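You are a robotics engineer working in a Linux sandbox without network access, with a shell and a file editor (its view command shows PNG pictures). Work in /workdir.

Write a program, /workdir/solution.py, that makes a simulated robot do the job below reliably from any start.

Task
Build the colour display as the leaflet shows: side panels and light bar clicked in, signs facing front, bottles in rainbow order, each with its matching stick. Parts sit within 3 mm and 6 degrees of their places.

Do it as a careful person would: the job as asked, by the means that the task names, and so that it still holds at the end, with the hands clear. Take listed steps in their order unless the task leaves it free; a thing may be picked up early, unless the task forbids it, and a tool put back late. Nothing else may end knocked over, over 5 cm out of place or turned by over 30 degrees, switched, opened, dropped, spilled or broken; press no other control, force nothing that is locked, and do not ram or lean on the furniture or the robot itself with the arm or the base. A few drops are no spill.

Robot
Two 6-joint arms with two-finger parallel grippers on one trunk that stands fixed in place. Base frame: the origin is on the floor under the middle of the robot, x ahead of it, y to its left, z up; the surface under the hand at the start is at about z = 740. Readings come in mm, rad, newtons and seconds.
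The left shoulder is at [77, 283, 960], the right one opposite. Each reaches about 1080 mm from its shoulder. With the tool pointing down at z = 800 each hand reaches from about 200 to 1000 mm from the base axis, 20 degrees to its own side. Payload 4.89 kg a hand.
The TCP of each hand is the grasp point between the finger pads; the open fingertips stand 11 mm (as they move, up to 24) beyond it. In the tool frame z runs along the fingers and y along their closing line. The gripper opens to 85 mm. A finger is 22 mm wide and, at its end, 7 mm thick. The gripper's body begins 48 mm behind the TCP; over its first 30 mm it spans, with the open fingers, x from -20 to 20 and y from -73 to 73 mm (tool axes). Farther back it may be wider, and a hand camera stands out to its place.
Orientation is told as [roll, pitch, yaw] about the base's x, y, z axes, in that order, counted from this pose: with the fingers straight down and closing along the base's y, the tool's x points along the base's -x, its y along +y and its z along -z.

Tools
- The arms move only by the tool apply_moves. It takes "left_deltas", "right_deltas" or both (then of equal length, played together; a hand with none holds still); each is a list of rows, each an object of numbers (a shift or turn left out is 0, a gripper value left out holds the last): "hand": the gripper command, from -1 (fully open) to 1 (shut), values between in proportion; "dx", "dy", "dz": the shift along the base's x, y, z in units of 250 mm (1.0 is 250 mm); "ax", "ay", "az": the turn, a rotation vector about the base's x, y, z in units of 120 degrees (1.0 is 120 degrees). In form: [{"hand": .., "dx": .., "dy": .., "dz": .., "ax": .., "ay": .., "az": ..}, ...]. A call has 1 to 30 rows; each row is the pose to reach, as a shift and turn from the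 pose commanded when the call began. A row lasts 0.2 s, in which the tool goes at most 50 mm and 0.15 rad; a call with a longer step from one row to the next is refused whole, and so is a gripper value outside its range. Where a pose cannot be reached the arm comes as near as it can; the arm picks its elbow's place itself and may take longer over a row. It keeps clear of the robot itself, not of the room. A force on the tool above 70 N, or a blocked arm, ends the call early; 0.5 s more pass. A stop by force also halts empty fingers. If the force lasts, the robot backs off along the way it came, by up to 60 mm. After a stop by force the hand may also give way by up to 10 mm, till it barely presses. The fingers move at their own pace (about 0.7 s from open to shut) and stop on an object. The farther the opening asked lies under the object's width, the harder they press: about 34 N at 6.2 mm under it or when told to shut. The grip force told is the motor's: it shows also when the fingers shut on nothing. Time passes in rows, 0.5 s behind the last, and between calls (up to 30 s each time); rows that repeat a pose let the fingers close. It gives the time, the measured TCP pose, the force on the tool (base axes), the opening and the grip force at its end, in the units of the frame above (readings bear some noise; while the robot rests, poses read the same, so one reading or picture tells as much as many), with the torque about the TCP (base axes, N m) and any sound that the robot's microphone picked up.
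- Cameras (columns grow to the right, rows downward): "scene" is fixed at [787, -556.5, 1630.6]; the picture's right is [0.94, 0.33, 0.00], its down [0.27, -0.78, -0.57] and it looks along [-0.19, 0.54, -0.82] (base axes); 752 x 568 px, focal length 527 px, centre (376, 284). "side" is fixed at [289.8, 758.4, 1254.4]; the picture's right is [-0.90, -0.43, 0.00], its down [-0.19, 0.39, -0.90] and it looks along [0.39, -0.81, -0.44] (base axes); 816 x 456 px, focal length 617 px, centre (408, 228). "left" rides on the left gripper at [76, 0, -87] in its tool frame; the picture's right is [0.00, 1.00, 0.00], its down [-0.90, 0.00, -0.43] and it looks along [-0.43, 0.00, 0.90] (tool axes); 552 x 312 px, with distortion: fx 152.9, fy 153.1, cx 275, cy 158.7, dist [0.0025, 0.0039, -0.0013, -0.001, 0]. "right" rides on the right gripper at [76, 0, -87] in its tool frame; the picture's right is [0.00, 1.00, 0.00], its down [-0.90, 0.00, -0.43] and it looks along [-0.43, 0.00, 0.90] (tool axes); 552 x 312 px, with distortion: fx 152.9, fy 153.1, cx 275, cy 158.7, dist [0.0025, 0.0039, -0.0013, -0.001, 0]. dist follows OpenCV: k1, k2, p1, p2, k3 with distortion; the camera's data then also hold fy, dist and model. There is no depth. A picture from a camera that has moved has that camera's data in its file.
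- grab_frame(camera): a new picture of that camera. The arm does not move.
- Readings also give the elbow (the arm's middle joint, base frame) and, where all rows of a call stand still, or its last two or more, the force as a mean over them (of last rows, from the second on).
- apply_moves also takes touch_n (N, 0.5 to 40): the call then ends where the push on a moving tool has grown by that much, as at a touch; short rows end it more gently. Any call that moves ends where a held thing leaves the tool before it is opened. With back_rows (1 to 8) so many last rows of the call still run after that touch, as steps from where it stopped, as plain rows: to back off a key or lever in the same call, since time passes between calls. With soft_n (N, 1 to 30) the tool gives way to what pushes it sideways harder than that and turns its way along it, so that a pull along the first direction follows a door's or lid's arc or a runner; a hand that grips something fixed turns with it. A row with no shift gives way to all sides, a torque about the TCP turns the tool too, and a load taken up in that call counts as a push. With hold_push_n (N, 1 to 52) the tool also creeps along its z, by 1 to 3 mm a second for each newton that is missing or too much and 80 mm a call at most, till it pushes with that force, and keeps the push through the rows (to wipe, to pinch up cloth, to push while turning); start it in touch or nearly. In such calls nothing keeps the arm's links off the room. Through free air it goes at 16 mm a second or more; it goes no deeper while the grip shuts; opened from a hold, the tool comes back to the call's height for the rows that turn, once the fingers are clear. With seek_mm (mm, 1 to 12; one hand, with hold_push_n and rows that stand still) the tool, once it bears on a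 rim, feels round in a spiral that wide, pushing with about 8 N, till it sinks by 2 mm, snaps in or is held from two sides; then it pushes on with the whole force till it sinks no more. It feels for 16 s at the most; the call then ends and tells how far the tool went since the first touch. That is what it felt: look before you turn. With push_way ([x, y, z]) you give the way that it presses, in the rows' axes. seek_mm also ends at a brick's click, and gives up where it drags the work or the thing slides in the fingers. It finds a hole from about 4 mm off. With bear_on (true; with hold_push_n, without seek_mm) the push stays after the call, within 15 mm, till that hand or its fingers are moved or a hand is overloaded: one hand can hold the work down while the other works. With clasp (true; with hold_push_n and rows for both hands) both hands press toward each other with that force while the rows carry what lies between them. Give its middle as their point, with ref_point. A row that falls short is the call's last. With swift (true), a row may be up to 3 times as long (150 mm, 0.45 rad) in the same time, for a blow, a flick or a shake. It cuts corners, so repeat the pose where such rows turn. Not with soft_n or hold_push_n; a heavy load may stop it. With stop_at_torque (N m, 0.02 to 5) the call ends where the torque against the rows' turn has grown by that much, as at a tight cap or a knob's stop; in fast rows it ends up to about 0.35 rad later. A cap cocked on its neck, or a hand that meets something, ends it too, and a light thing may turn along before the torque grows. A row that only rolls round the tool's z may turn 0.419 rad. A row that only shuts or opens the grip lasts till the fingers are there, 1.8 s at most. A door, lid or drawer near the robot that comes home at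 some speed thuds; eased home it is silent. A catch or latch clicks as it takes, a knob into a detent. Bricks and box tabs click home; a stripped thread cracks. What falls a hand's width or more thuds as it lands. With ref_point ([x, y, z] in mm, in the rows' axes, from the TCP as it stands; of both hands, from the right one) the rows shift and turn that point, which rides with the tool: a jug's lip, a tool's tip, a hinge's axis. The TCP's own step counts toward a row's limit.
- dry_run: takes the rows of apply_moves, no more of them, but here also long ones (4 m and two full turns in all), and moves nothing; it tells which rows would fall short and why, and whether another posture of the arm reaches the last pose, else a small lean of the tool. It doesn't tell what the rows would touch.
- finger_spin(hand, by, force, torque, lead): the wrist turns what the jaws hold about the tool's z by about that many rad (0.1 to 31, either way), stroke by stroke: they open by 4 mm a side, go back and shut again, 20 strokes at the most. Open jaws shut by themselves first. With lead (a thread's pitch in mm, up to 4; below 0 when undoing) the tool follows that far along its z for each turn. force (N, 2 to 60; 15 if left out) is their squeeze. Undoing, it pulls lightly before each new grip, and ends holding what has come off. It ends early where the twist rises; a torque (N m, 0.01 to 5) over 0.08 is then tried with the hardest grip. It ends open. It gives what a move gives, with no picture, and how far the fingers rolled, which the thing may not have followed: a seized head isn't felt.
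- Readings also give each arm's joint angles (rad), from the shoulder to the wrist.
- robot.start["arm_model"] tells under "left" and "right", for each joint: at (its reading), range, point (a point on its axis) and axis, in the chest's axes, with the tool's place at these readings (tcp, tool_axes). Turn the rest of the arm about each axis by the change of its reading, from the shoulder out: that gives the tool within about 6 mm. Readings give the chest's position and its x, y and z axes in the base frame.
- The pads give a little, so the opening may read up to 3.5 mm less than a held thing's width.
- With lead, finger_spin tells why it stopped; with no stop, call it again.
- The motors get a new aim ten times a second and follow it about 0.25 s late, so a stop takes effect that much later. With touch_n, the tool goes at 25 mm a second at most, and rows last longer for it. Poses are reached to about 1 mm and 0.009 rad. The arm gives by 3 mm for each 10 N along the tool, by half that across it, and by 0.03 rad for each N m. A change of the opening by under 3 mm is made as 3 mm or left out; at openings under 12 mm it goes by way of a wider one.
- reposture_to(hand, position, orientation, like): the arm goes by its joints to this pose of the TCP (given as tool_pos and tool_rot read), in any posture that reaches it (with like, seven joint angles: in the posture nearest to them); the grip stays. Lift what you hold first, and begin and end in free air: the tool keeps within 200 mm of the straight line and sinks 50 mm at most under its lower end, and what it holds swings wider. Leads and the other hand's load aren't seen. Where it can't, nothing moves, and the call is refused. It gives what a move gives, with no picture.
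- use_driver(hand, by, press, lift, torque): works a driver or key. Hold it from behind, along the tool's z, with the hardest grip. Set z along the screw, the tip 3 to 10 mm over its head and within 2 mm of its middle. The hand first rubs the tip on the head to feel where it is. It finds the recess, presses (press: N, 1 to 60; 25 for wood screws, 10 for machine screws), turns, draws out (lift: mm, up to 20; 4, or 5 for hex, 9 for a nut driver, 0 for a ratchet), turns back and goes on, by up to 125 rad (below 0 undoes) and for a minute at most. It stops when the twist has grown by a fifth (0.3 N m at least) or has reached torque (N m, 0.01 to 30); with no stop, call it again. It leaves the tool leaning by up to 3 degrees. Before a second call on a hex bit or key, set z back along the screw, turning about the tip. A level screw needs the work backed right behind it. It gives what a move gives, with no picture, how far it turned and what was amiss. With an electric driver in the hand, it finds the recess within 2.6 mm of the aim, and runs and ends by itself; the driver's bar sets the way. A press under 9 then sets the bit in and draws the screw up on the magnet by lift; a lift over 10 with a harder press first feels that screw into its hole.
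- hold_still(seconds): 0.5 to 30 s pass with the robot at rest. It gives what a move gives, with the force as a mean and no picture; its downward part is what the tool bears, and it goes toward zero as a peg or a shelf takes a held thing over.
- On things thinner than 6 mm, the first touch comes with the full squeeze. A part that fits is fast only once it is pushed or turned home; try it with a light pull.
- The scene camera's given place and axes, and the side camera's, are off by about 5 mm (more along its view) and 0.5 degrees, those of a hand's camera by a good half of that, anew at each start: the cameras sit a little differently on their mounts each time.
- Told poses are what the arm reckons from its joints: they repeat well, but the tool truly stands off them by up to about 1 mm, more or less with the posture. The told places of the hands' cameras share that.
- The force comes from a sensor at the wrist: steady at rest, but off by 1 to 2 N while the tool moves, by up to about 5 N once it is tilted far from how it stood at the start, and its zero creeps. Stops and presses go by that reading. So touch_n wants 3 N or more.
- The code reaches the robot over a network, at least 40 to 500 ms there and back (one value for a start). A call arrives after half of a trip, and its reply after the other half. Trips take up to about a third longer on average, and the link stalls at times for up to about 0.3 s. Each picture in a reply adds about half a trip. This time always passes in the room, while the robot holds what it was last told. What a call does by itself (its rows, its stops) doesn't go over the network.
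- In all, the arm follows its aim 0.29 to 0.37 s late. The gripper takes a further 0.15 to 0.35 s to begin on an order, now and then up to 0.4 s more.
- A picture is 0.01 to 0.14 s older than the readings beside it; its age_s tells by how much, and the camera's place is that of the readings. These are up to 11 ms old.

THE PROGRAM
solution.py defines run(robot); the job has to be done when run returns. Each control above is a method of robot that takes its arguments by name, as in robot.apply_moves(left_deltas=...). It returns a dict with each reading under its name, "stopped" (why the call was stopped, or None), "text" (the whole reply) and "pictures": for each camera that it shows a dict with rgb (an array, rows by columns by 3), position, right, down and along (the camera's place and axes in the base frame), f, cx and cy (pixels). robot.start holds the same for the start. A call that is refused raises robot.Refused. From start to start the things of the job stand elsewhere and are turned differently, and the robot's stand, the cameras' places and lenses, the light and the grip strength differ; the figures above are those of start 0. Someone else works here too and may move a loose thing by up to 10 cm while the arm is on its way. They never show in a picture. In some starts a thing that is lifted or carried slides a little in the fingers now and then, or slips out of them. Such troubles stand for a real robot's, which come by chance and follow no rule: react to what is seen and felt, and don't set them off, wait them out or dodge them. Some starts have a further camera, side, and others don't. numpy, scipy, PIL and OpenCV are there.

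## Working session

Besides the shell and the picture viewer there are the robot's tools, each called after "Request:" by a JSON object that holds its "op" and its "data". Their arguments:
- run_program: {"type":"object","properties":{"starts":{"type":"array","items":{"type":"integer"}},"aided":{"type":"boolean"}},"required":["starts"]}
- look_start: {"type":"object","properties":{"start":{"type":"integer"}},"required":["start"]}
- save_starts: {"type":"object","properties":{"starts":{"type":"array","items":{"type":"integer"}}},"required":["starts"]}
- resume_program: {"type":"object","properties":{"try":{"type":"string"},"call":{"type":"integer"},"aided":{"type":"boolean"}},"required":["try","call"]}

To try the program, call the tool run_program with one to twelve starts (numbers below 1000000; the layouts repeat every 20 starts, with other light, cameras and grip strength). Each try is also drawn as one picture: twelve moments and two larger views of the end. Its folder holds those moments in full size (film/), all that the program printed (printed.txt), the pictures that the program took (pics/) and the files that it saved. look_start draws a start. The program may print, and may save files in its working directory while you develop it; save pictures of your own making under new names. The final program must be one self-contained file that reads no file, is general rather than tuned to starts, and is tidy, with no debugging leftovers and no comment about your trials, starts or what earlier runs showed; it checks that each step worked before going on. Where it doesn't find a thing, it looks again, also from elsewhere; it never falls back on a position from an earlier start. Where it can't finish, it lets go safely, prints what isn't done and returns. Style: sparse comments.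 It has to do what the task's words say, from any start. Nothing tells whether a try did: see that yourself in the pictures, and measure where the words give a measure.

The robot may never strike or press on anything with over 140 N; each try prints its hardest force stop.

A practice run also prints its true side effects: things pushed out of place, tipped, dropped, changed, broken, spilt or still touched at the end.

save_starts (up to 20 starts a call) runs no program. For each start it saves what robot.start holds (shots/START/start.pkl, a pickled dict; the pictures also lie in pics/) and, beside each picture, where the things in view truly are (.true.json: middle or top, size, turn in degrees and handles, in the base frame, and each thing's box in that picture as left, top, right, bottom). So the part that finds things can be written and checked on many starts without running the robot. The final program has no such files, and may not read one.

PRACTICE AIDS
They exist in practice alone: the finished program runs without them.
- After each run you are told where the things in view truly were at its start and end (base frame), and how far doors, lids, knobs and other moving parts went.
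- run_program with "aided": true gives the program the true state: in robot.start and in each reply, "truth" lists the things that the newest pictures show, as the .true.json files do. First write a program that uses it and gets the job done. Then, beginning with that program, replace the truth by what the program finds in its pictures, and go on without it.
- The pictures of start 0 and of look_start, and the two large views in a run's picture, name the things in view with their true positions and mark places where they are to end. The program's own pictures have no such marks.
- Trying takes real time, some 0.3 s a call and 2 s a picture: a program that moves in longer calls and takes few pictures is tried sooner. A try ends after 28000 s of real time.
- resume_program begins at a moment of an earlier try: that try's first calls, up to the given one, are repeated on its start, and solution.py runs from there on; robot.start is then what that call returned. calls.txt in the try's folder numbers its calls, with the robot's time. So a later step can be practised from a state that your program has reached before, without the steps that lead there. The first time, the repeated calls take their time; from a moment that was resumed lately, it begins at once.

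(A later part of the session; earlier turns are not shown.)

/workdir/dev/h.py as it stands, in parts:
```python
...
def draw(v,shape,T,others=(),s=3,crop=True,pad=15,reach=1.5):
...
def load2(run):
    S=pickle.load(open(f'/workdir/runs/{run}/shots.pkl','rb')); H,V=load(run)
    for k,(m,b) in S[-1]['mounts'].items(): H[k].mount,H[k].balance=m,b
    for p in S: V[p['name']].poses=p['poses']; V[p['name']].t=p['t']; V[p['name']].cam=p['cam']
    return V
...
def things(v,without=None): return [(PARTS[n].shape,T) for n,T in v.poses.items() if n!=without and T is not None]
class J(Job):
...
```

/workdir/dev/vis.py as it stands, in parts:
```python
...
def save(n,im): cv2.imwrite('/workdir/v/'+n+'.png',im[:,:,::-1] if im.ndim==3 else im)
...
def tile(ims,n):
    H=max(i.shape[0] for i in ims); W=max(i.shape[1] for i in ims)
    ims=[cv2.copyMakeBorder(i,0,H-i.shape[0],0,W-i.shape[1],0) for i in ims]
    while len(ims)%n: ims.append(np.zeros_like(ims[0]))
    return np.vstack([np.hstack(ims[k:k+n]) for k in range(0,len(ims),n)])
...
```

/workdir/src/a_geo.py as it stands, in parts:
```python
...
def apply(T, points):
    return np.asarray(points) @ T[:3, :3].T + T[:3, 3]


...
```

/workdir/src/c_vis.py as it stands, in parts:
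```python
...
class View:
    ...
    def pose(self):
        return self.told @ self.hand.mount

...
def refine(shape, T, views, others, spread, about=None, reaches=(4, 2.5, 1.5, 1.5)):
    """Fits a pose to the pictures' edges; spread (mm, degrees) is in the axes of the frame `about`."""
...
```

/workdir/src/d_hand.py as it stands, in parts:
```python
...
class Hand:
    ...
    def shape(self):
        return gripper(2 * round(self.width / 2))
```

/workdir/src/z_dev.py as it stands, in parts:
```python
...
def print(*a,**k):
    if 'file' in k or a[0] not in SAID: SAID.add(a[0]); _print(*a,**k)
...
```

```bash
cd /workdir && cat > /tmp/a.py <<'E'
import sys; sys.path.insert(0,'dev')
from h import *
V=load2('022_start30'); j=J(V,124); p=PARTS['front sign']; ims=[]
for i in (124,125,127,138):
    v=V[i]; T,sh=refine(p.shape,p.seat,[v],j.things(p),(0.4,0.4,0.3,0.7,0.7,0.2),reaches=(2,1.5)); print(i,apply(inv(j.base.pose),v.pose[:3,3]).round(),sh)
    im=draw(v,p.shape,T,j.things(p),s=2,pad=12); ims.append(im if im.shape[1]>im.shape[0] else np.rot90(im).copy())
save('a',tile(ims,2))
E
python3 /tmp/a.py; grep -h "fit check gold" runs/022*/log.txt runs/017*/log.txt | awk '{printf "%s%s ",($6~/^\[/?"1:":"4:"),$NF}'; echo; for c in cream white plum; do grep -h "fit check $c" runs/022*/log.txt runs/017*/log.txt | awk '{printf "%s%s ",($6~/^\[/?"":"r"),$NF}' | cut -c1-420; echo; done
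```

```text
124 [-84. -77. 217.] 0.029493948583503793
125 [-170.   92.  205.] 0.15556856038305783
127 [-171.  -88.  204.] 0.19751274037920616
138 [-161.    3.  170.] 0.2612715810639201
1:0.46 4:0.58 1:0.47 4:0.63 1:0.32 4:0.67 1:0.30 4:0.68 1:0.03 1:0.02 1:0.43 4:0.66 4:0.67 4:0.65 1:0.45 4:0.66 1:0.44 4:0.57 4:0.54 4:0.55 1:0.20 1:0.27 4:0.58 4:0.56 4:0.57 1:0.50 4:0.64 4:0.59 1:0.46 4:0.68 4:0.66 4:0.67 1:0.59 4:0.69 
0.54 r0.72 0.63 r0.69 0.48 r0.74 0.63 r0.72 0.54 r0.69 r0.73 r0.69 0.54 r0.73 0.59 r0.41 r0.44 r0.49 0.57 r0.73 r0.73 0.53 r0.65 r0.68 r0.58 0.61 r0.82 

0.89 r0.96 0.95 r0.99 0.96 r0.98 0.95 r0.98 0.94 r0.98 r0.99 r0.99 0.93 r0.98 0.95 r0.98 r0.97 r0.98 0.18 0.96 r0.97 r0.96 0.97 r0.98 r0.98 r0.98 0.94 r0.98 r0.99 r0.99 0.95 r0.99 

0.70 0.67 0.75 0.13 0.16 0.78 0.18 0.11 r0.76 r0.68 r0.84 r0.03 r0.21 0.65 0.67 0.86 0.14 0.19 0.37 0.17 0.87 0.81 0.20 0.11 r0.77 r0.83 r0.04 r0.25 r0.64 0.73 0.72 0.77 0.14 0.12 0.84 0.20 0.18 r0.68 r0.73 r0.88 r0.06 r0.17 0.86 0.68 0.90 0.15 0.14 0.42 0.16 0.91 0.31 0.17 0.89 0.84 0.22 0.11 r0.80 r0.79 r0.83 r0.09 r0.26 0.64 0.73 0.57 0.09 0.14 0.69 0.14 0.09 r0.68 r0.17 r0.85 r0.08 r0.78 0.09 0.60 0.01 0.83 0.14 
```

View /workdir/v/a.png

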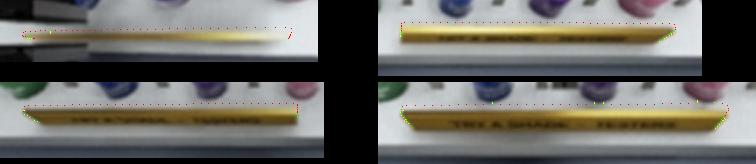

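```bash
cd /workdir && grep -m3 -A14 "SEEK light bar" runs/022_start35/log.txt | head -8 | sed 's/  */ /g' | cut -c1-220; cat > /tmp/a.py <<'E'
import sys; sys.path.insert(0,'dev')
from h import *
V=load2('022_start35'); ids=[i for i in V if 207<V[i].t<219]; print(ids)
W=load2('022_start36')
save('a',tile([V[i].rgb[::-1,::-1] for i in ids]+[W[47].rgb[::-1,::-1]],2))
E
python3 /tmp/a.py
```

```text
207 SEEK light bar
218 fit follow_board white [32, 33, 34] [-0.2 0.3 -0. 0. -0. 0.1] 0.99
218 search [([840.0, -6.0, 752.0, 0.0, -0.0, -6.0], 0.4), ([841.0, -53.0, 752.0, 0.0, -0.0, 0.0], 0.38), ([850.0, -126.0, 752.0, 0.0, -0.0, 14.0], 0.36)]
218 fit measure cream [32, 33, 34] [ 3.4 -0.2 0.1 -0. 0.3 -0.1] 0.36
218 fit measure cream [32, 33, 34] [ 5.2 3. 0.2 0.2 0.5 -0.3] 0.36
218 search [([704.0, -100.0, 912.0, -1.0, 17.0, -128.0], 0.47), ([673.0, -430.0, 921.0, 6.0, 5.0, -69.0], 0.42), ([673.0, -429.0, 922.0, -9.0, -6.0, 110.0], 0.36)]
218 fit measure cream [32, 33, 34] [-1.6 -0.5 -0.1 -2. 3.8 3.1] 0.26
218 fit measure cream [32, 33, 34] [-0.8 0. -0.2 0.2 -0.1 1.6] 0.26
[32, 33, 34]
```

View /workdir/v/a.png

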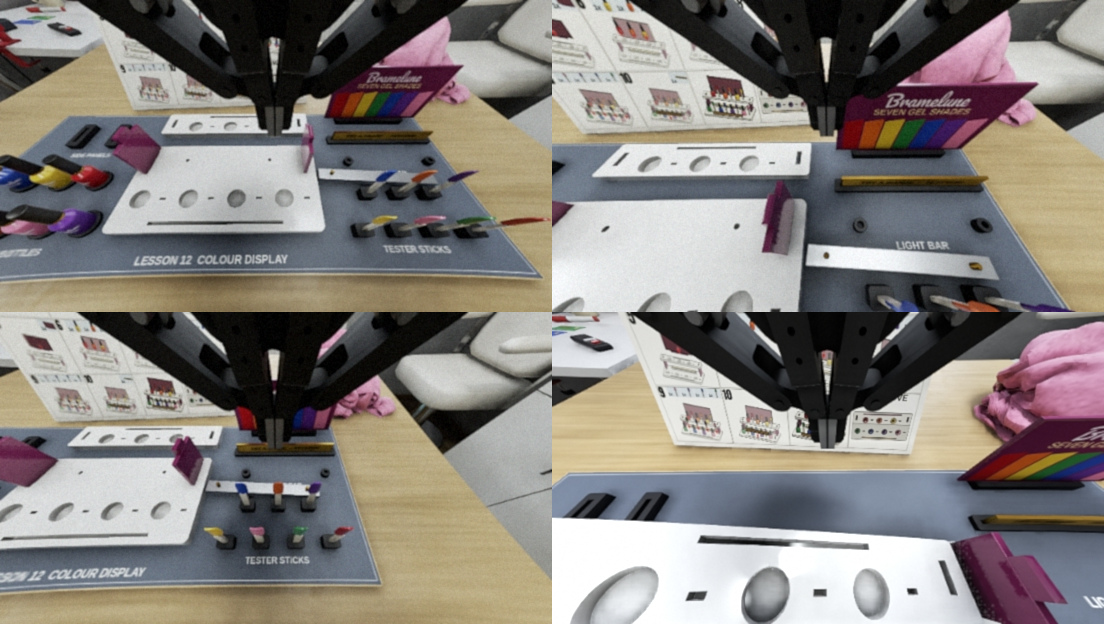

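```bash
cd /workdir; wc -l src/*.py; cat src/a_geo.py src/b_kit.py
```

```text
  165 src/a_geo.py
  168 src/b_kit.py
  278 src/c_vis.py
  139 src/d_hand.py
  566 src/e_job.py
   80 src/z_dev.py
 1396 total
"""Builds the colour display in the order of its leaflet.

Lengths are in mm, poses are 4x4 matrices. A part's frame has its origin under
the middle of its foot, x toward the back of the display and z up.
"""
from functools import lru_cache
from itertools import groupby, product

import cv2
import numpy as np
from numpy.linalg import inv, norm
from scipy import ndimage
from scipy.spatial import ConvexHull, cKDTree
from scipy.spatial.transform import Rotation

UP = np.array([0.0, 0.0, 1.0])
DOWN = np.diag([-1.0, 1.0, -1.0, 1.0])


class Failed(Exception):
    """A step did not work."""


# ---------------------------------------------------------------- poses

def pose(at=(0, 0, 0), roll=0, pitch=0, yaw=0):
    T = np.eye(4)
    T[:3, :3] = Rotation.from_euler("xyz", [roll, pitch, yaw], degrees=True).as_matrix()
    T[:3, 3] = at
    return T


def moved(T, shift=(0, 0, 0), turn=(0, 0, 0)):
    """T shifted, and turned about its own origin, in the outer frame's axes."""
    T = T.copy()
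    T[:3, 3] += shift
    T[:3, :3] = Rotation.from_rotvec(turn).as_matrix() @ T[:3, :3]
    return T


def gap(A, B):
    """The shift and the turn that lead from A to B."""
    return B[:3, 3] - A[:3, 3], Rotation.from_matrix(B[:3, :3] @ A[:3, :3].T).as_rotvec()


def nudge(x):
    """Poses from shifts and rotation vectors in degrees."""
    T = np.tile(np.eye(4), (*x.shape[:-1], 1, 1))
    T[..., :3, :3] = Rotation.from_rotvec(np.radians(x[..., 3:6])).as_matrix()
    T[..., :3, 3] = x[..., :3]
    return T


def apply(T, points):
    return np.asarray(points) @ T[:3, :3].T + T[:3, 3]


def heading(T):
    return np.degrees(np.arctan2(T[1, 0] - T[0, 1], T[0, 0] + T[1, 1]))


def tilt(T):
    return np.degrees(np.arccos(np.clip(T[2, 2], -1, 1)))


def unit(v):
    return v / (norm(v, axis=-1, keepdims=True) + 1e-9)


def dot(a, b):
    return (a * b).sum(-1)


# ---------------------------------------------------------------- shapes

class Solid:
    """A convex piece of one colour. Edge samples hold point, direction and both faces' normals."""

    def __init__(self, colour, points):
        self.colour = colour
        hull = ConvexHull(np.array(points, float))
        self.corners = hull.points[hull.vertices]
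        self.faces = hull.points[hull.simplices]
        self.planes = np.unique(hull.equations.round(5), axis=0)
        edges = []
        for i, (corners, others) in enumerate(zip(hull.simplices, hull.neighbors)):
            for k, j in enumerate(others):
                n, m = hull.equations[[i, j], :3]
                if j > i and n @ m < 0.9999:
                    edges += edge(*hull.points[np.delete(corners, k)], n, m)
        self.edges = np.array(edges)


def edge(a, b, n, m):
    count = int(np.ceil(min(norm(b - a) / 2, 8 + norm(b - a) / 6)))
    return [(a + (b - a) * (i + 0.5) / count, unit(b - a), n, m) for i in range(count)]


def grid(xs, ys, zs):
    return np.stack(np.meshgrid(xs, ys, zs), -1).reshape(-1, 3).astype(float)


def box(colour, xs, ys, zs):
    return Solid(colour, grid(xs, ys, zs))


def slab(colour, depth, width, zs):
    return box(colour, (-depth / 2, depth / 2), (-width / 2, width / 2), zs)


def circle(x, y, r, z, count=20):
    turns = np.arange(count) * 2 * np.pi / count
    return [(x + r * np.cos(a), y + r * np.sin(a), z) for a in turns]


def oblong(x, y, depth, width, z):
    return [(x + a * depth / 2, y + b * width / 2, z) for a, b in ((1, 1), (-1, 1), (-1, -1), (1, -1))]


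def turned(colour, profile, y=0):
    return Solid(colour, [p for r, z in profile for p in circle(0, y, r, z)])


def plate(depth, width, height, r):
    corners = oblong(0, 0, depth - 2 * r, width - 2 * r, 0)
    return Solid("white", [p for x, y, _ in corners for z in (0, height) for p in circle(x, y, r, z, 12)])


class Shape:
    """Convex solids, the outlines of holes in their top, and marks to know it by.

    A mark is a colour, a weight (below 0 where that colour must not show) and points.
    """

    def __init__(self, solids, marks=(), holes=()):
        self.solids, self.marks = solids, marks
        rims = []
        for outline in map(np.array, holes):
            for a, b in zip(outline, np.roll(outline, -1, 0)):
                rims += edge(a, b, UP, np.cross(UP, unit(b - a)))
        self.rims = np.array(rims).reshape(-1, 4, 3)
        skin = []
        for a, b, c in np.concatenate([s.faces for s in solids]):
            u = np.linspace(0, 1, int(max(norm(b - a), norm(c - a)) / 2.5) + 2)[:, None, None]
            v = np.linspace(0, 1, int(norm(c - b) / 2.5) + 2)[:, None]
            skin.append((a + u * (b - a + v * (c - b))).reshape(-1, 3))
        skin = np.concatenate([s.corners for s in solids] + skin)
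        self.skin = skin[np.unique(np.round(skin / 2) @ [1e6, 1e3, 1], return_index=True)[1]]


def fingertip(width):
    """How far the fingers reach beyond the TCP."""
    return np.sqrt(57.5 ** 2 - (width / 2 - 5.5) ** 2) - 33


@lru_cache(maxsize=None)
def gripper(width):
    h, t = width / 2, fingertip(width)
    finger = [(h, t), (h + 7, t), (h + 11, t - 6), (h + 11, t - 42), (h, t - 42)]
    links = [(h, t - 39), (h + 13, t - 39), (h + 30, t - 46), (61 + h / 4, -62 - h / 2), (5, -80)]
    solids = [Solid(None, [(x, side * y, z) for y, z in outline for x in (-half, half)])
              for outline, half in ((finger, 11), (links, 19)) for side in (-1, 1)]
    return Shape(solids + [
        slab(None, 40, 44, (-80, -47)), turned(None, [(28, -60), (39, -80), (45, -200)]),
        box(None, (-56, -30), (-16, 16), (-120, -82)), box(None, (62, 102), (-24, 24), (-122, -80))])


# ---------------------------------------------------------------- the kit

UPPER = {"red": 82, "orange": 12, "yellow": -58}
LOWER = {"green": 117, "blue": 47, "purple": -23, "pink": -93}
STICK_ASIDE = -33


def across(half, count=2):
    return np.linspace(-half, half, count)


def tester_holes(x, row, z):
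    return ([circle(x, y, 13.75, z) for y in row.values()]
            + [oblong(x, y + STICK_ASIDE, 3.6, 9, z) for y in row.values()])


def white_top(depth, width, z):
    x, y = depth / 2, width / 2
    return [("white", 1, grid(across(x - 5, 3), across(y - 5, 7), z)),
            ("white", -0.4, grid(across(x + 12), across(y - 20, 4), z)),
            ("white", -0.4, grid(across(x - 5, 3), across(y + 12), z))]


BASE = Shape([plate(140, 290, 16, 8)], white_top(140, 290, 16),
             tester_holes(-26, LOWER, 16) + [oblong(-59, 0, 4.6, 181, 16)]
             + [oblong(40, y, 36.4, 6.4, 16) for y in (-128, 128)]
             + [circle(40, y, 3.2, 16, 8) for y in (-70, 70)])
SHELF = Shape([plate(56, 290, 14, 5)], white_top(56, 290, 14),
              tester_holes(-9, UPPER, 14) + [oblong(19, 0, 4.6, 121, 14)]
              + [oblong(0, y, 23, 7.2, 14) for y in (-128, 128)])
PANEL = Shape([slab("plum", 54, 6, (10, 68)), slab("plum", 35, 6, (0, 12)), slab("plum", 22, 6, (66, 80))],
              [("plum", 1, grid(across(24, 4), 0, (14, 30, 48, 65))), ("plum", 0.3, grid(across(8), 0, (72, 77))),
               ("plum", -0.4, grid(across(33), 0, (20, 40, 60, 78)))])
BAR = Shape([slab("cream", 15, 174, (17, 22)), slab("steel", 18, 180, (8, 18))]
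            + [turned(None, [(2.5, 0), (2.5, 9)], y) for y in (-70, 70)],
            [("cream", 1, grid(across(4, 3), across(83, 9), 21)), ("cream", -0.4, grid(across(4), across(102), 21)),
             ("cream", -0.4, grid(across(21), across(70, 4), 21)), ("cream", -0.3, grid(0, across(70, 4), (3, 35)))])
HEADER = Shape([slab("plum", 4, 190, (11, 115)), slab("plum", 4, 120, (0, 13))],
               [("plum", 1, grid(-2, across(88, 9), 111)), ("plum", 0.5, grid(-2, (-90, -72, 72, 90), (80, 95)))]
               + [(colour, 0.2, grid(-2, 75 - 25 * i, (30, 55))) for i, colour in enumerate([*UPPER, *LOWER])])
SIGN = Shape([slab("gold", 4, 180, (0, 28))],
             [("gold", 1, grid(0, across(86, 12), (12, 25))), ("gold", -0.4, grid(0, across(98), (12, 25))),
              ("gold", -0.3, grid(0, across(60, 3), 42))])


def bottle(colour):
    return Shape([turned(colour, [(12, 0), (13, 2), (13, 29), (11.7, 33.5), (8, 37)]),
                  turned("black", [(7.5, 38.5), (7, 70)])],
                 [(colour, 1, grid(across(7), across(7), (8, 18, 29))),
                  ("black", 0.6, grid(across(3), across(3), (44, 55, 66))),
                  (colour, -0.4, grid(across(17), across(17), 18))])


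def stick(colour):
    outline = [(6.5, 52), (7, 60), (6.8, 68), (5.6, 74), (3.4, 77.7), (1, 79)]
    nail = [(x + 3.6 * (k * half / 7) ** 2, k * half, z)
            for half, z in outline for k in (-1, -0.6, 0, 0.6, 1) for x in (-1.25, 0)]
    return Shape([Solid(colour, nail), slab("ivory", 2.5, 8, (0, 52))],
                 [(colour, 1, grid(0.5, across(4, 3), (55, 61, 67, 73))),
                  ("white", 0.3, grid(0, across(1.5), (8, 20, 30, 40, 47))),
                  ("white", -0.15, grid(0, across(9), (8, 20, 30, 40))),
                  (colour, -0.4, grid(0, across(12), (56, 70))), (colour, -0.4, grid(0, across(3), (42, 88)))])


def grips(at, yaws, pitches, beyond):
    """Tool poses in a part's frame that pinch it at a point so far beyond the TCP."""
    return [pose(at, pitch=pitch, yaw=yaw) @ DOWN @ pose((0, 0, -beyond)) for pitch in pitches for yaw in yaws]


class Part:
    holder = None    # what it stands in on the board
    stand = 0        # its foot's height over the board there
    turns = range(-90, 90, 6)
    alike = (0,)     # turns about z that leave it the same
    leans = ((0, 0),)  # rolls and pitches at which it may rest in a slot
    play = (1.5, 1.5, 2)
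    clicks = False
    lean_in = 0      # pitch at which it is put in
    sink = 6         # how far under its seat it is pushed while feeling for it
    clearance = 10   # how much wider than it the fingers open to let go
    sweeps = ()      # to stand it upright: the fingertips' height, pitch and yaw, two openings, strokes along x
    pinches = ()     # where to take it when it has fallen: a frame whose y is the closing line, and a width

    def __init__(self, name, shape, on, seat, depth):
        self.name, self.shape, self.on, self.place, self.depth = name, shape, on, pose(seat), depth
        self.pose, self.found, self.misses = None, False, []
        self.middle = (shape.skin.min(0) + shape.skin.max(0)) / 2

    @property
    def seat(self):
        return self.on.pose @ self.place

    def in_seat(self):
        return norm(gap(self.seat, self.pose)[0]) < 3 and tilt(self.pose) < 12

    def straight(self):
        return self.in_seat() and tilt(self.pose) < (4.5 if self.sweeps else 5.5)

    def flips(self, T):
        """The pose, and the same with the part's ends swapped."""
        return [T @ pose(self.middle, roll=roll) @ pose(-self.middle) for roll in (0, 180)]


class Panel(Part):
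    holder = Shape([slab(None, 56, 22, (-2, 10))])
    stand, width, clicks, alike = 2, 6, True, (0, 180)
    grips = grips((0, 0, 62), (0,), (-10, -22), 12)
    pinches = [(pose((0, 0, z), yaw=90), 54) for z in (12, 18, 24, 30)]


class Bar(Part):
    holder = Shape([turned(None, [(7, -3), (7, 5)], y) for y in (-70, 70)])
    stand, width, clicks, alike, play = 3, 18, True, (0, 180), (0.4, 1, 2)
    grips = grips((0, 0, 13), (90, -90), (0,), 22)
    pinches = [(pose((0, side * y, 15), **turn), width) for y in range(45, 91, 5) for side in (-1, 1)
               for turn, width in (({"roll": 90}, 14), ({"yaw": 90}, 18))]


class Shelf(Part):
    width, turns, play = 56, range(0, 360, 6), (0.1, 0.1, 2)
    grips = grips((0, 0, 7), (90, -90), (0,), 15.3)


class Header(Part):
    holder = Shape([slab(None, 18, 136, (-2, 11))])
    stand, width, turns, play = 2, 4, range(0, 360, 8), (0.3, 2, 1.5)
    leans = ((0, 0), (0, -6.5), (0, 6.5))
    grips = grips((0, 0, 103), (90, -90), (0,), 12)
    sweeps = [(107, 0, 90, 40, 40, (-18, 18, 0))]


class Sign(Part):
    holder = Shape([slab(None, 18, 194, (-2, 9))])
    stand, width, play, lean_in, sink, clearance = 1.5, 4, (0.3, 1.5, 1.5), -6, -3, 4
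    grips = grips((0, 0, 24), (90, -90), (0,), 21.5)
    pinches = [(pose((0, side * y, 14), roll=90), 28) for y in range(42, 94, 3) for side in (-1, 1)]


class Bottle(Part):
    holder = Shape([turned(None, [(17, 0), (17, 6)])])
    width, turns, play = 15, (0,), (0.3, 0.3, 0)
    alike = range(-180, 180, 30)
    grips = grips((0, 0, 57), (0,), (-10, -22), 12)
    pinches = [(pose((0, 0, z), yaw=yaw), 26) for z in (10, 16) for yaw in range(0, 180, 10)]


class Stick(Part):
    holder = Shape([slab(None, 16, 22, (0, 16))])
    width, turns, clearance = 14, (0,), 7
    leans = ((0, 0), (0, -6), (0, 6), (-6, 0), (6, 0))
    grips = grips((1.5, 0, 66), (0,), (-10, -22), 12)
    sweeps = [(69, -20, 90, 28, 6.5, (-5, 2.3)), (70, -12, 0, 32, 17, ())]
    pinches = [(pose((0, 0, z)), 8) for z in (10, 16, 22, 28)]


def leaflet(base):
    """The parts in the order in which they go on."""
    shelf = Shelf("shelf", SHELF, base, (40, 0, 74), 12)
    parts = [Panel("right side panel", PANEL, base, (40, -128, 6), 10),
             Panel("left side panel", PANEL, base, (40, 128, 6), 10),
             Bar("light bar", BAR, base, (40, 0, 8), 8),
             shelf, Header("header sign", HEADER, shelf, (19, 0, 4), 10)]
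    for row, on, x, z in ((UPPER, shelf, -9, 5), (LOWER, base, -26, 7)):
        parts += [Bottle(c + " bottle", bottle(c), on, (x, y, z), 9) for c, y in row.items()]
        parts += [Stick(c + " stick", stick(c), on, (x, y + STICK_ASIDE, z), 9) for c, y in row.items()]
    return parts + [Sign("front sign", SIGN, base, (-59, 0, 8), 8)]
```

```bash
cd /workdir; cat src/c_vis.py src/d_hand.py
```

```text
# ---------------------------------------------------------------- seeing

# hue, its spread, least saturation, least and most brightness
TINTS = {
    "red": (356, 10, 0.5, 25, 999), "orange": (19, 10, 0.56, 45, 999), "yellow": (51, 12, 0.52, 60, 999),
    "green": (133, 28, 0.32, 20, 999), "blue": (226, 14, 0.46, 30, 999), "purple": (272, 18, 0.36, 25, 999),
    "pink": (328, 20, 0.22, 90, 999), "plum": (326, 16, 0.3, 25, 240), "gold": (40, 12, 0.56, 30, 999),
}


def ramp(value, middle, width):
    return np.clip(0.5 + (value - middle) / width, 0, 1)


def sample(image, uv, method=cv2.INTER_LINEAR):
    flat = uv.reshape(-1, 2).astype(np.float32)
    rows = np.resize(flat, (len(flat) // 1024 + 1, 1024, 2))
    out = cv2.remap(image, rows, None, method).astype(np.float32)
    return out.reshape(-1, *image.shape[2:])[:len(flat)].reshape(*uv.shape[:-1], *image.shape[2:])


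class View:
    """A picture from a hand's camera, with the grippers as they stood."""

    def __init__(self, picture, hand, grippers):
        self.hand, self.grippers = hand, grippers
        self.rgb = np.array(picture["rgb"], np.uint8)
        self.told = pose(picture["position"])
        self.told[:3, :3] = Rotation.from_matrix(
            np.array([picture[k] for k in ("right", "down", "along")]).T).as_matrix()
        self.focal = np.array([picture["f"], picture.get("fy", picture["f"])])
        self.centre = np.array([picture["cx"], picture["cy"]]) - 0.5
        self.dist = picture.get("dist", [0] * 5)
        self.dazzled = (self.rgb.min(2) > 245).mean() > 0.25
        self.maps = {}

    @property
    def pose(self):
        return self.told @ self.hand.mount

    def pixels(self, points):
        """Where points given in the camera's frame show."""
        k1, k2, p1, p2, k3 = self.dist
        x, y = (np.clip(points[..., i] / np.maximum(points[..., 2], 1e-3), -2.5, 2.5) for i in (0, 1))
        r = x * x + y * y
        s = np.maximum(1 + r * (k1 + r * (k2 + r * k3)), 0.8) + 2 * (p1 * y + p2 * x)
        return np.stack([x * s + p2 * r, y * s + p1 * r], -1) * self.focal + self.centre

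    def project(self, points):
        return self.pixels(apply(inv(self.pose), points))

    def likeness(self, colour):
        """For each pixel, from 0 to 255, how much it looks like that colour."""
        if colour not in self.maps:
            rgb = cv2.GaussianBlur(np.float32(self.rgb), (0, 0), 0.6) * np.float32(self.hand.balance)
            hue, sat, value = cv2.split(cv2.cvtColor(rgb, cv2.COLOR_RGB2HSV))
            if colour in TINTS:
                middle, spread, pale, dark, bright = TINTS[colour]
                like = (ramp(spread, abs((hue - middle + 180) % 360 - 180), 6) * ramp(sat, pale, 0.16)
                        * ramp(value, dark, 20) * ramp(bright, value, 40))
                if colour == "pink":
                    like *= ramp(0.6, sat, 0.12)
            elif colour == "cream":
                like = ramp(20, abs(hue - 54), 10) * ramp(0.08, abs(sat - 0.13), 0.04) * ramp(value, 160, 40)
            elif colour == "black":
                like = ramp(60, value, 40)
            else:
                like = ramp(0.26, sat, 0.12) * ramp(rgb[..., 0] / np.percentile(rgb.min(2), 98), 0.7, 0.16)
            self.maps[colour] = np.uint8(255 * like)
        return self.maps[colour]

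    def cover(self, things, margin):
        mask = np.zeros(self.rgb.shape[:2], np.uint8)
        for shape, T in things:
            for solid in shape.solids:
                points = apply(inv(self.pose) @ T, solid.corners)
                if points[:, 2].min() > 3:
                    cv2.fillConvexPoly(mask, cv2.convexHull(self.pixels(points).round().astype(np.int32)), 1)
        return cv2.dilate(mask, np.ones((2 * margin + 1,) * 2, np.uint8)) > 0


def hidden(points, eye, solid, margin):
    """Which points the solid, grown by the margin, hides from the eye."""
    normals, offsets = solid.planes[:, :3], solid.planes[:, 3] - margin
    start, rate = normals @ eye + offsets, (points - eye) @ normals.T
    if start.max() < 0:
        return np.zeros(len(points), bool)
    cross = -start / np.where(abs(rate) < 1e-9, 1e-9, rate)
    return np.where(rate <= -1e-9, cross, 0).max(1) < np.where(rate > -1e-9, cross, 1).min(1).clip(max=1)


def outline(view, shape, T, others):
    """The shape's edge samples that this view should show: colour, point, direction, way out."""
    eye = apply(inv(T), view.pose[:3, 3])
    groups = []
    for solid in shape.solids:
        point, along, n, m = solid.edges.transpose(1, 0, 2)
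        a, b = dot(n, unit(eye - point)), dot(m, unit(eye - point))
        keep = a * b < 0
        if solid.colour == "white":
            keep &= np.where(a > 0, n[:, 2], m[:, 2]) > 0.9
        if solid.colour:
            groups.append((solid, point[keep], along[keep], unit(n + m)[keep]))
    if len(shape.rims):
        groups.append((shape.solids[0], shape.rims[:, 0], shape.rims[:, 1], shape.rims[:, 3]))
    screens = [(*o, 1.5) for o in others] + [(*g, 2) for g in view.grippers]
    for owner, point, along, out in groups:
        uv = view.project(apply(T, point))
        keep = ((uv > 6) & (uv < np.array(view.rgb.shape[1::-1]) - 7)).all(1)
        for solid in shape.solids:
            if solid is not owner:
                keep &= ~hidden(point, eye, solid, 0.3 if solid.colour == owner.colour else -0.3)
        for screen, S, margin in screens:
            local, local_eye = apply(inv(S) @ T, point), apply(inv(S), view.pose[:3, 3])
            for solid in screen.solids:
                keep[keep] = ~hidden(local[keep], local_eye, solid, margin)
        if keep.any():
            yield owner.colour, point[keep], along[keep], out[keep]


def find_edges(view, samples, C, reach):
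    """Seeks each sample's edge within reach (pixels); C leads from the shape's frame to the camera's."""
    steps = np.arange(-reach - 2.5, reach + 2.51, 0.25)
    found = [np.zeros((0, 8))]
    for colour, point, along, out in samples:
        uv = view.pixels(apply(C, point))
        tangent = unit(view.pixels(apply(C, point + 0.1 * along)) - uv)
        normal = tangent[:, ::-1] * [1, -1]
        normal *= np.sign(dot(view.pixels(apply(C, point + 0.1 * out)) - uv, normal))[:, None]
        line = uv[:, None] + steps[:, None] * normal[:, None]
        rgb = sum(sample(view.rgb, line + k * tangent[:, None], method=cv2.INTER_CUBIC) for k in (-0.7, 0, 0.7)) / 3
        slope = -4 * ndimage.gaussian_filter1d(rgb, 2, axis=1, order=1)[:, 8:-8]
        if colour == "white":
            strength = slope.mean(2)
        else:
            strength = dot(slope, unit(rgb[:, 6:-10] - rgb[:, 16:])) / 1.7
        merit = strength * np.exp(-0.4 * (steps[8:-8] / reach) ** 2)
        if colour in TINTS or colour == "black":
            like = sample(view.likeness(colour), line) / 255
            merit *= np.clip(np.maximum(like[:, :-16], like[:, 4:-12]) - 0.7 * like[:, 16:], 0.2, 1)
        rows, best = np.arange(len(uv)), merit[:, 1:-1].argmax(1) + 1
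        for _ in range(3):
            best = np.clip(best + np.stack([strength[rows, best + k] for k in (-1, 0, 1)]).argmax(0) - 1,
                           1, merit.shape[1] - 2)
        a, b, c = (strength[rows, best + k] for k in (-1, 0, 1))
        offset = steps[8 + best] + np.clip(0.125 * (a - c) / (a - 2 * b + c - 1e-6), -0.2, 0.2)
        weight = ramp(merit[rows, best], 6, 8) * (b >= a) * (b >= c)
        found.append(np.c_[point, uv + offset[:, None] * normal, normal, weight])
    return np.concatenate(found)


def fit(views, samples, placing, spread, reaches):
    """Finds the x (prior: 0 +- spread) for which placing(x), one matrix a view, lays the samples on edges.

    Gives x and the share of the samples that then lie on one.
    """
    spread = np.append(spread, 0.3) + 1e-4
    x = np.zeros(len(spread))

    def misses(x):
        # the last unknown is how much blur fattens the thing
        return np.concatenate([dot(v.pixels(apply(C, e[:, :3])) - e[:, 3:5], e[:, 5:7]) + x[-1]
                               for v, C, e in zip(views, placing(x[:-1]), edges)])

    for reach in reaches:
        edges = [find_edges(v, s, C, reach) for v, s, C in zip(views, samples, placing(x[:-1]))]
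        trust = np.concatenate(edges)[:, 7]
        miss = misses(x)
        slopes = np.stack([(misses(x + d) - miss) / 1e-3 for d in 1e-3 * np.eye(len(x))], 1)
        for _ in range(4):
            weight = 3 * trust / (1 + (miss / (0.25 * reach)) ** 2)
            x = x - np.linalg.solve(slopes.T * weight @ slopes + np.diag(spread ** -2),
                                    slopes.T @ (weight * miss) + x / spread ** 2)
            miss = misses(x)
    return x[:-1], (trust * (abs(miss) < 0.8)).sum() / (len(miss) + 5)


def refine(shape, T, views, others, spread, about=None, reaches=(4, 2.5, 1.5, 1.5)):
    """Fits a pose to the pictures' edges; spread (mm, degrees) is in the axes of the frame `about`."""
    about = T if about is None else about
    cameras = [inv(v.pose) @ about for v in views]
    rest = inv(about) @ T
    samples = [list(outline(v, shape, T, others)) for v in views]
    x, share = fit(views, samples, lambda x: np.array(cameras) @ nudge(x) @ rest, spread, reaches)
    return about @ nudge(x) @ rest, share


def read_sign(T, before, views):
    """The front sign's true pose out of the four with the same outline. In toppling it keeps its ends' sides."""
    poses = [T @ pose((0, 0, 14), roll, pitch) @ pose((0, 0, -14)) for roll, pitch in product((0, 180), repeat=2)]
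    poses = [T for T in poses if T[:3, 1] @ before[:3, 1] >= 0]
    if abs(T[2, 2]) > 0.7:
        return max(poses, key=lambda T: T[2, 2])
    face_up, face_down = sorted(poses, key=lambda T: T[2, 0])
    text, margin = (np.array([sample(v.rgb[..., 0], v.project(apply(face_up, grid(-2, across(60, 120), zs))))
                              for v in views]).reshape(-1, 40).mean(1) for zs in ((12, 13, 15, 16), (3, 5, 23, 25)))
    bright = margin >= np.median(margin)
    return face_up if np.median(text[bright] / (margin[bright] + 1)) < 0.85 else face_down


def favour_first(fits, by=0.15):
    """The first of these fits, unless another is clearly better."""
    return max(fits, key=lambda f: f[1] + by * (f is fits[0]))


def calibrate(hand, views, T):
    """Finds how the camera truly sits on the hand, and the base's pose with it."""
    for reaches in ((7, 5, 4), (3, 2, 1.5, 1.5)):
        cameras = np.array([inv(v.pose) @ T for v in views])
        samples = [list(outline(v, BASE, T, [])) for v in views]
        x, share = fit(views, samples, lambda x: inv(nudge(x[:6])) @ cameras @ nudge(x[6:]),
                       [4, 4, 4, 0.5, 0.5, 0.5, 8, 8, 8, 0, 0, 3], reaches)
        hand.mount, T = hand.mount @ nudge(x[:6]), T @ nudge(x[6:])
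    top = apply(T, BASE.marks[0][2])
    white = np.concatenate([sample(v.rgb, v.project(top)) for v in views])
    white = np.median(white[white.min(1) > 120], axis=0)
    hand.balance = white.mean() / white
    return T, share


class Evidence:
    """Rates poses of a shape by its marks' colours. What grippers and known things cover doesn't count."""

    def __init__(self, shape, views, others):
        self.shape, self.views, self.maps = shape, views, {}
        for view, colour in product(views, {mark[0] for mark in shape.marks}):
            alike = [o for o in others if colour == "white" or o[0].solids[0].colour != "white"]
            free = ~(view.cover(view.grippers, 2) | view.cover(alike, 1))
            if view.dazzled:
                free = free * (0 if colour in ("white", "cream") else 0.3)
            self.maps[view, colour] = np.uint8(np.dstack([view.likeness(colour) * free, 255 * free]))

    def seen(self, colour, points):
        """Summed likeness and summed weight at the points; near views count more."""
        total = 0
        for view in self.views:
            local = apply(inv(view.pose).astype(np.float32), points.astype(np.float32))
            weight = np.minimum(1, 220 ** 2 / dot(local, local))[..., None]
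            total = total + weight * sample(self.maps[view, colour], view.pixels(local))
        return total / 255

    def rate(self, poses):
        """About 1 for a perfect match, 0 for none."""
        score = 0
        for colour, weight, points in self.shape.marks:
            total = self.seen(colour, points @ poses[:, :3, :3].transpose(0, 2, 1) + poses[:, None, :3, 3]).mean(1)
            score = score + weight * total[:, 0] / (total[:, 1] + 0.05 * len(self.views))
        return score / sum(max(mark[1], 0) for mark in self.shape.marks)

    def climb(self, T, spread, about=None):
        """The best pose near T, and its rating."""
        about = moved(T, T[:3, :3] @ self.shape.marks[0][2].mean(0)) if about is None else about
        rest, rng = inv(about) @ T, np.random.default_rng(0)
        middle, spread = np.zeros(6), np.array(spread, float)
        for _ in range(6):
            tries = middle + spread * rng.normal(size=(200, 6))
            best = tries[np.argsort(-self.rate(about @ nudge(tries) @ rest))[:25]]
            middle, spread = best.mean(0), 0.7 * best.std(0) + 0.3 * spread
        T = about @ nudge(middle) @ rest
        return T, self.rate(T[None])[0]

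    def search(self, places, attitudes, spread):
        """Likely poses, best first; places are where the first mark's middle may be."""
        colour, _, points = self.shape.marks[0]
        total = np.concatenate([self.seen(colour, batch) for batch in np.array_split(places, len(places) // 30000 + 1)])
        likeness = total[:, 0] / (total[:, 1] + 0.1 * len(self.views))
        places = places[np.argsort(-likeness)[:np.clip((likeness > 0.4).sum(), 30, 60000 // len(attitudes))]]
        poses = np.repeat(np.array(attitudes)[:, None], len(places), 1)
        poses[..., :3, 3] = places - poses[..., :3, :3] @ points.mean(0)
        scores = np.concatenate([self.rate(batch) for batch in poses])
        poses, found = poses.reshape(-1, 4, 4), []
        for _ in range(4):
            T = poses[scores.argmax()]
            found.append(self.climb(T, spread))
            scores[(norm(poses[:, :3, 3] - T[:3, 3], axis=1) < 20) & (poses[:, :3, 0] @ T[:3, 0] > 0)] = -1
        return sorted(found, key=lambda f: -f[1])


# ---------------------------------------------------------------- moving

def blend(A, B, share):
    """A tool pose between A and B, turning the way that keeps the wrist off its stop."""
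    turns = [heading(T @ DOWN) for T in (A, B)]
    swings = [gap(pose(yaw=turn) @ DOWN, T)[1] for turn, T in zip(turns, (A, B))]
    at, turn, swing = ((1 - share) * a + share * b for a, b in ((A[:3, 3], B[:3, 3]), turns, swings))
    return moved(pose(at, yaw=turn) @ DOWN, turn=swing)


def line(A, B, step):
    shift, turn = gap(A, B)
    turn = max(norm(turn), np.radians(abs(heading(A @ DOWN) - heading(B @ DOWN))))
    count = int(np.ceil(max(norm(shift) / step, turn / 0.12, 1e-3)))
    return [blend(A, B, i / count) for i in range(1, count + 1)]


class Ground:
    """Heights of the known things, seen from above."""

    CELL = 2.5

    def __init__(self, things, floor, margin):
        self.heights = np.full((480, 800), floor)
        for shape, T in things:
            points = apply(T, shape.skin)
            np.maximum.at(self.heights, self.cells(points), points[:, 2])
        self.heights = ndimage.maximum_filter(self.heights, 1 + 2 * round(margin / self.CELL))

    def cells(self, points):
        return tuple(np.clip((points[:, :2] + (0, 1000)) / self.CELL, 0, (479, 799)).astype(int).T)

    def lift(self, points):
        """How far the points must rise to be clear."""
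        return (self.heights[self.cells(points)] - points[:, 2]).max()


class Hand:
    """One arm. `aim` is the pose last commanded, `grip` the tool's pose in the held part's frame."""

    def __init__(self, robot, side):
        self.robot, self.side = robot, side
        self.outward = 1 if side == "left" else -1
        self.shoulder = np.array(robot.start["arm_model"][side]["point"][0][:2])
        self.mount, self.balance, self.dazzled = np.eye(4), np.ones(3), False
        self.part, self.grip, self.clicked = None, None, False
        self.read(robot.start)
        self.aim, self.opening = self.pose, 85

    def read(self, reply):
        self.pose = pose(reply[self.side + "_tool_pos"], *np.degrees(reply[self.side + "_tool_rot"])) @ DOWN
        self.width = reply[self.side + "_width"]
        self.joints = reply[self.side + "_joint angles"]
        heard = reply["text"].partition("heard")[2]
        self.clicked |= "snap" in heard or "click" in heard
        if self.part:
            self.part.pose = self.pose @ inv(self.grip)
            if self.width < 1.5 or "left the tool" in (reply["stopped"] or ""):
                self.part.found, self.part, self.aim = False, None, self.pose
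                raise Failed("it left the fingers")

    def rows(self, path):
        keys = ("dx", "dy", "dz", "ax", "ay", "az", "hand")
        steps = [np.r_[shift / 250, np.degrees(turn) / 120, 1 - self.opening / 42.5]
                 for shift, turn in (gap(self.aim, T) for T in path)]
        return {self.side + "_deltas": [dict(zip(keys, step.tolist())) for step in steps]}

    def play(self, path, **options):
        """Runs along the poses; tells whether something stopped it."""
        for first in range(0, len(path), 30):
            piece = path[first:first + 30]
            reply = self.robot.apply_moves(**self.rows(piece), **options)
            self.aim = piece[-1]
            self.read(reply)
            if reply["stopped"]:
                nearest = min(piece, key=lambda T: norm(gap(T, self.pose)[0]))
                self.aim = moved(nearest, UP * gap(nearest, self.pose)[0])
                return True
        return False

    def arrived(self, goal):
        shift, turn = gap(goal, self.pose)
        return norm(shift) < 1.8 and norm(turn) < 0.02

    def settle(self):
        """Makes the commanded pose known again after a contact or a shortfall."""
        goal = moved(self.pose, 3 * UP)
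        angles = Rotation.from_matrix((goal @ DOWN)[:3, :3]).as_euler("xyz")
        try:
            reply = self.robot.reposture_to(hand=self.side, position=goal[:3, 3].tolist(),
                                            orientation=angles.tolist(), like=list(self.joints))
        except self.robot.Refused:
            self.aim = self.pose
        else:
            self.aim = goal
            self.read(reply)

    def follow(self, path, exact=True):
        if self.play(path):
            raise Failed("the arm was stopped on its way")
        if not self.arrived(path[-1]):
            self.settle()
            if exact and (self.play(line(self.aim, path[-1], 20)) or not self.arrived(path[-1])):
                self.settle()
                raise Failed("it is out of reach")

    def shift(self, by, step=20, **options):
        return self.play(line(self.aim, moved(self.aim, by), step), **options)

    def feel(self, down, step=2.2):
        return self.shift(-down * UP, step, touch_n=4)

    def press(self, force):
        self.play([self.aim] * 8, hold_push_n=force, push_way=[0, 0, -1])
        self.aim = moved(self.aim, UP * (gap(self.aim, self.pose)[0] - 0.4 * force))

    def open(self, opening):
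        self.opening = min(opening, 85)
        self.play([self.aim])

    def close_on(self, part, grip, width):
        self.open(0)
        if not max(width - 3.5, 1.5) < self.width < width + 2.5:
            self.open(max(width, self.width) + 12)
            raise Failed("the fingers didn't get it")
        self.part, self.grip = part, grip

    def let_go(self):
        part, self.part = self.part, None
        self.open(self.width + part.clearance)

    def reaches(self, *path):
        return "every row is in reach" in self.robot.dry_run(**self.rows(path))["text"]

    @property
    def shape(self):
        return gripper(2 * round(self.width / 2))
```

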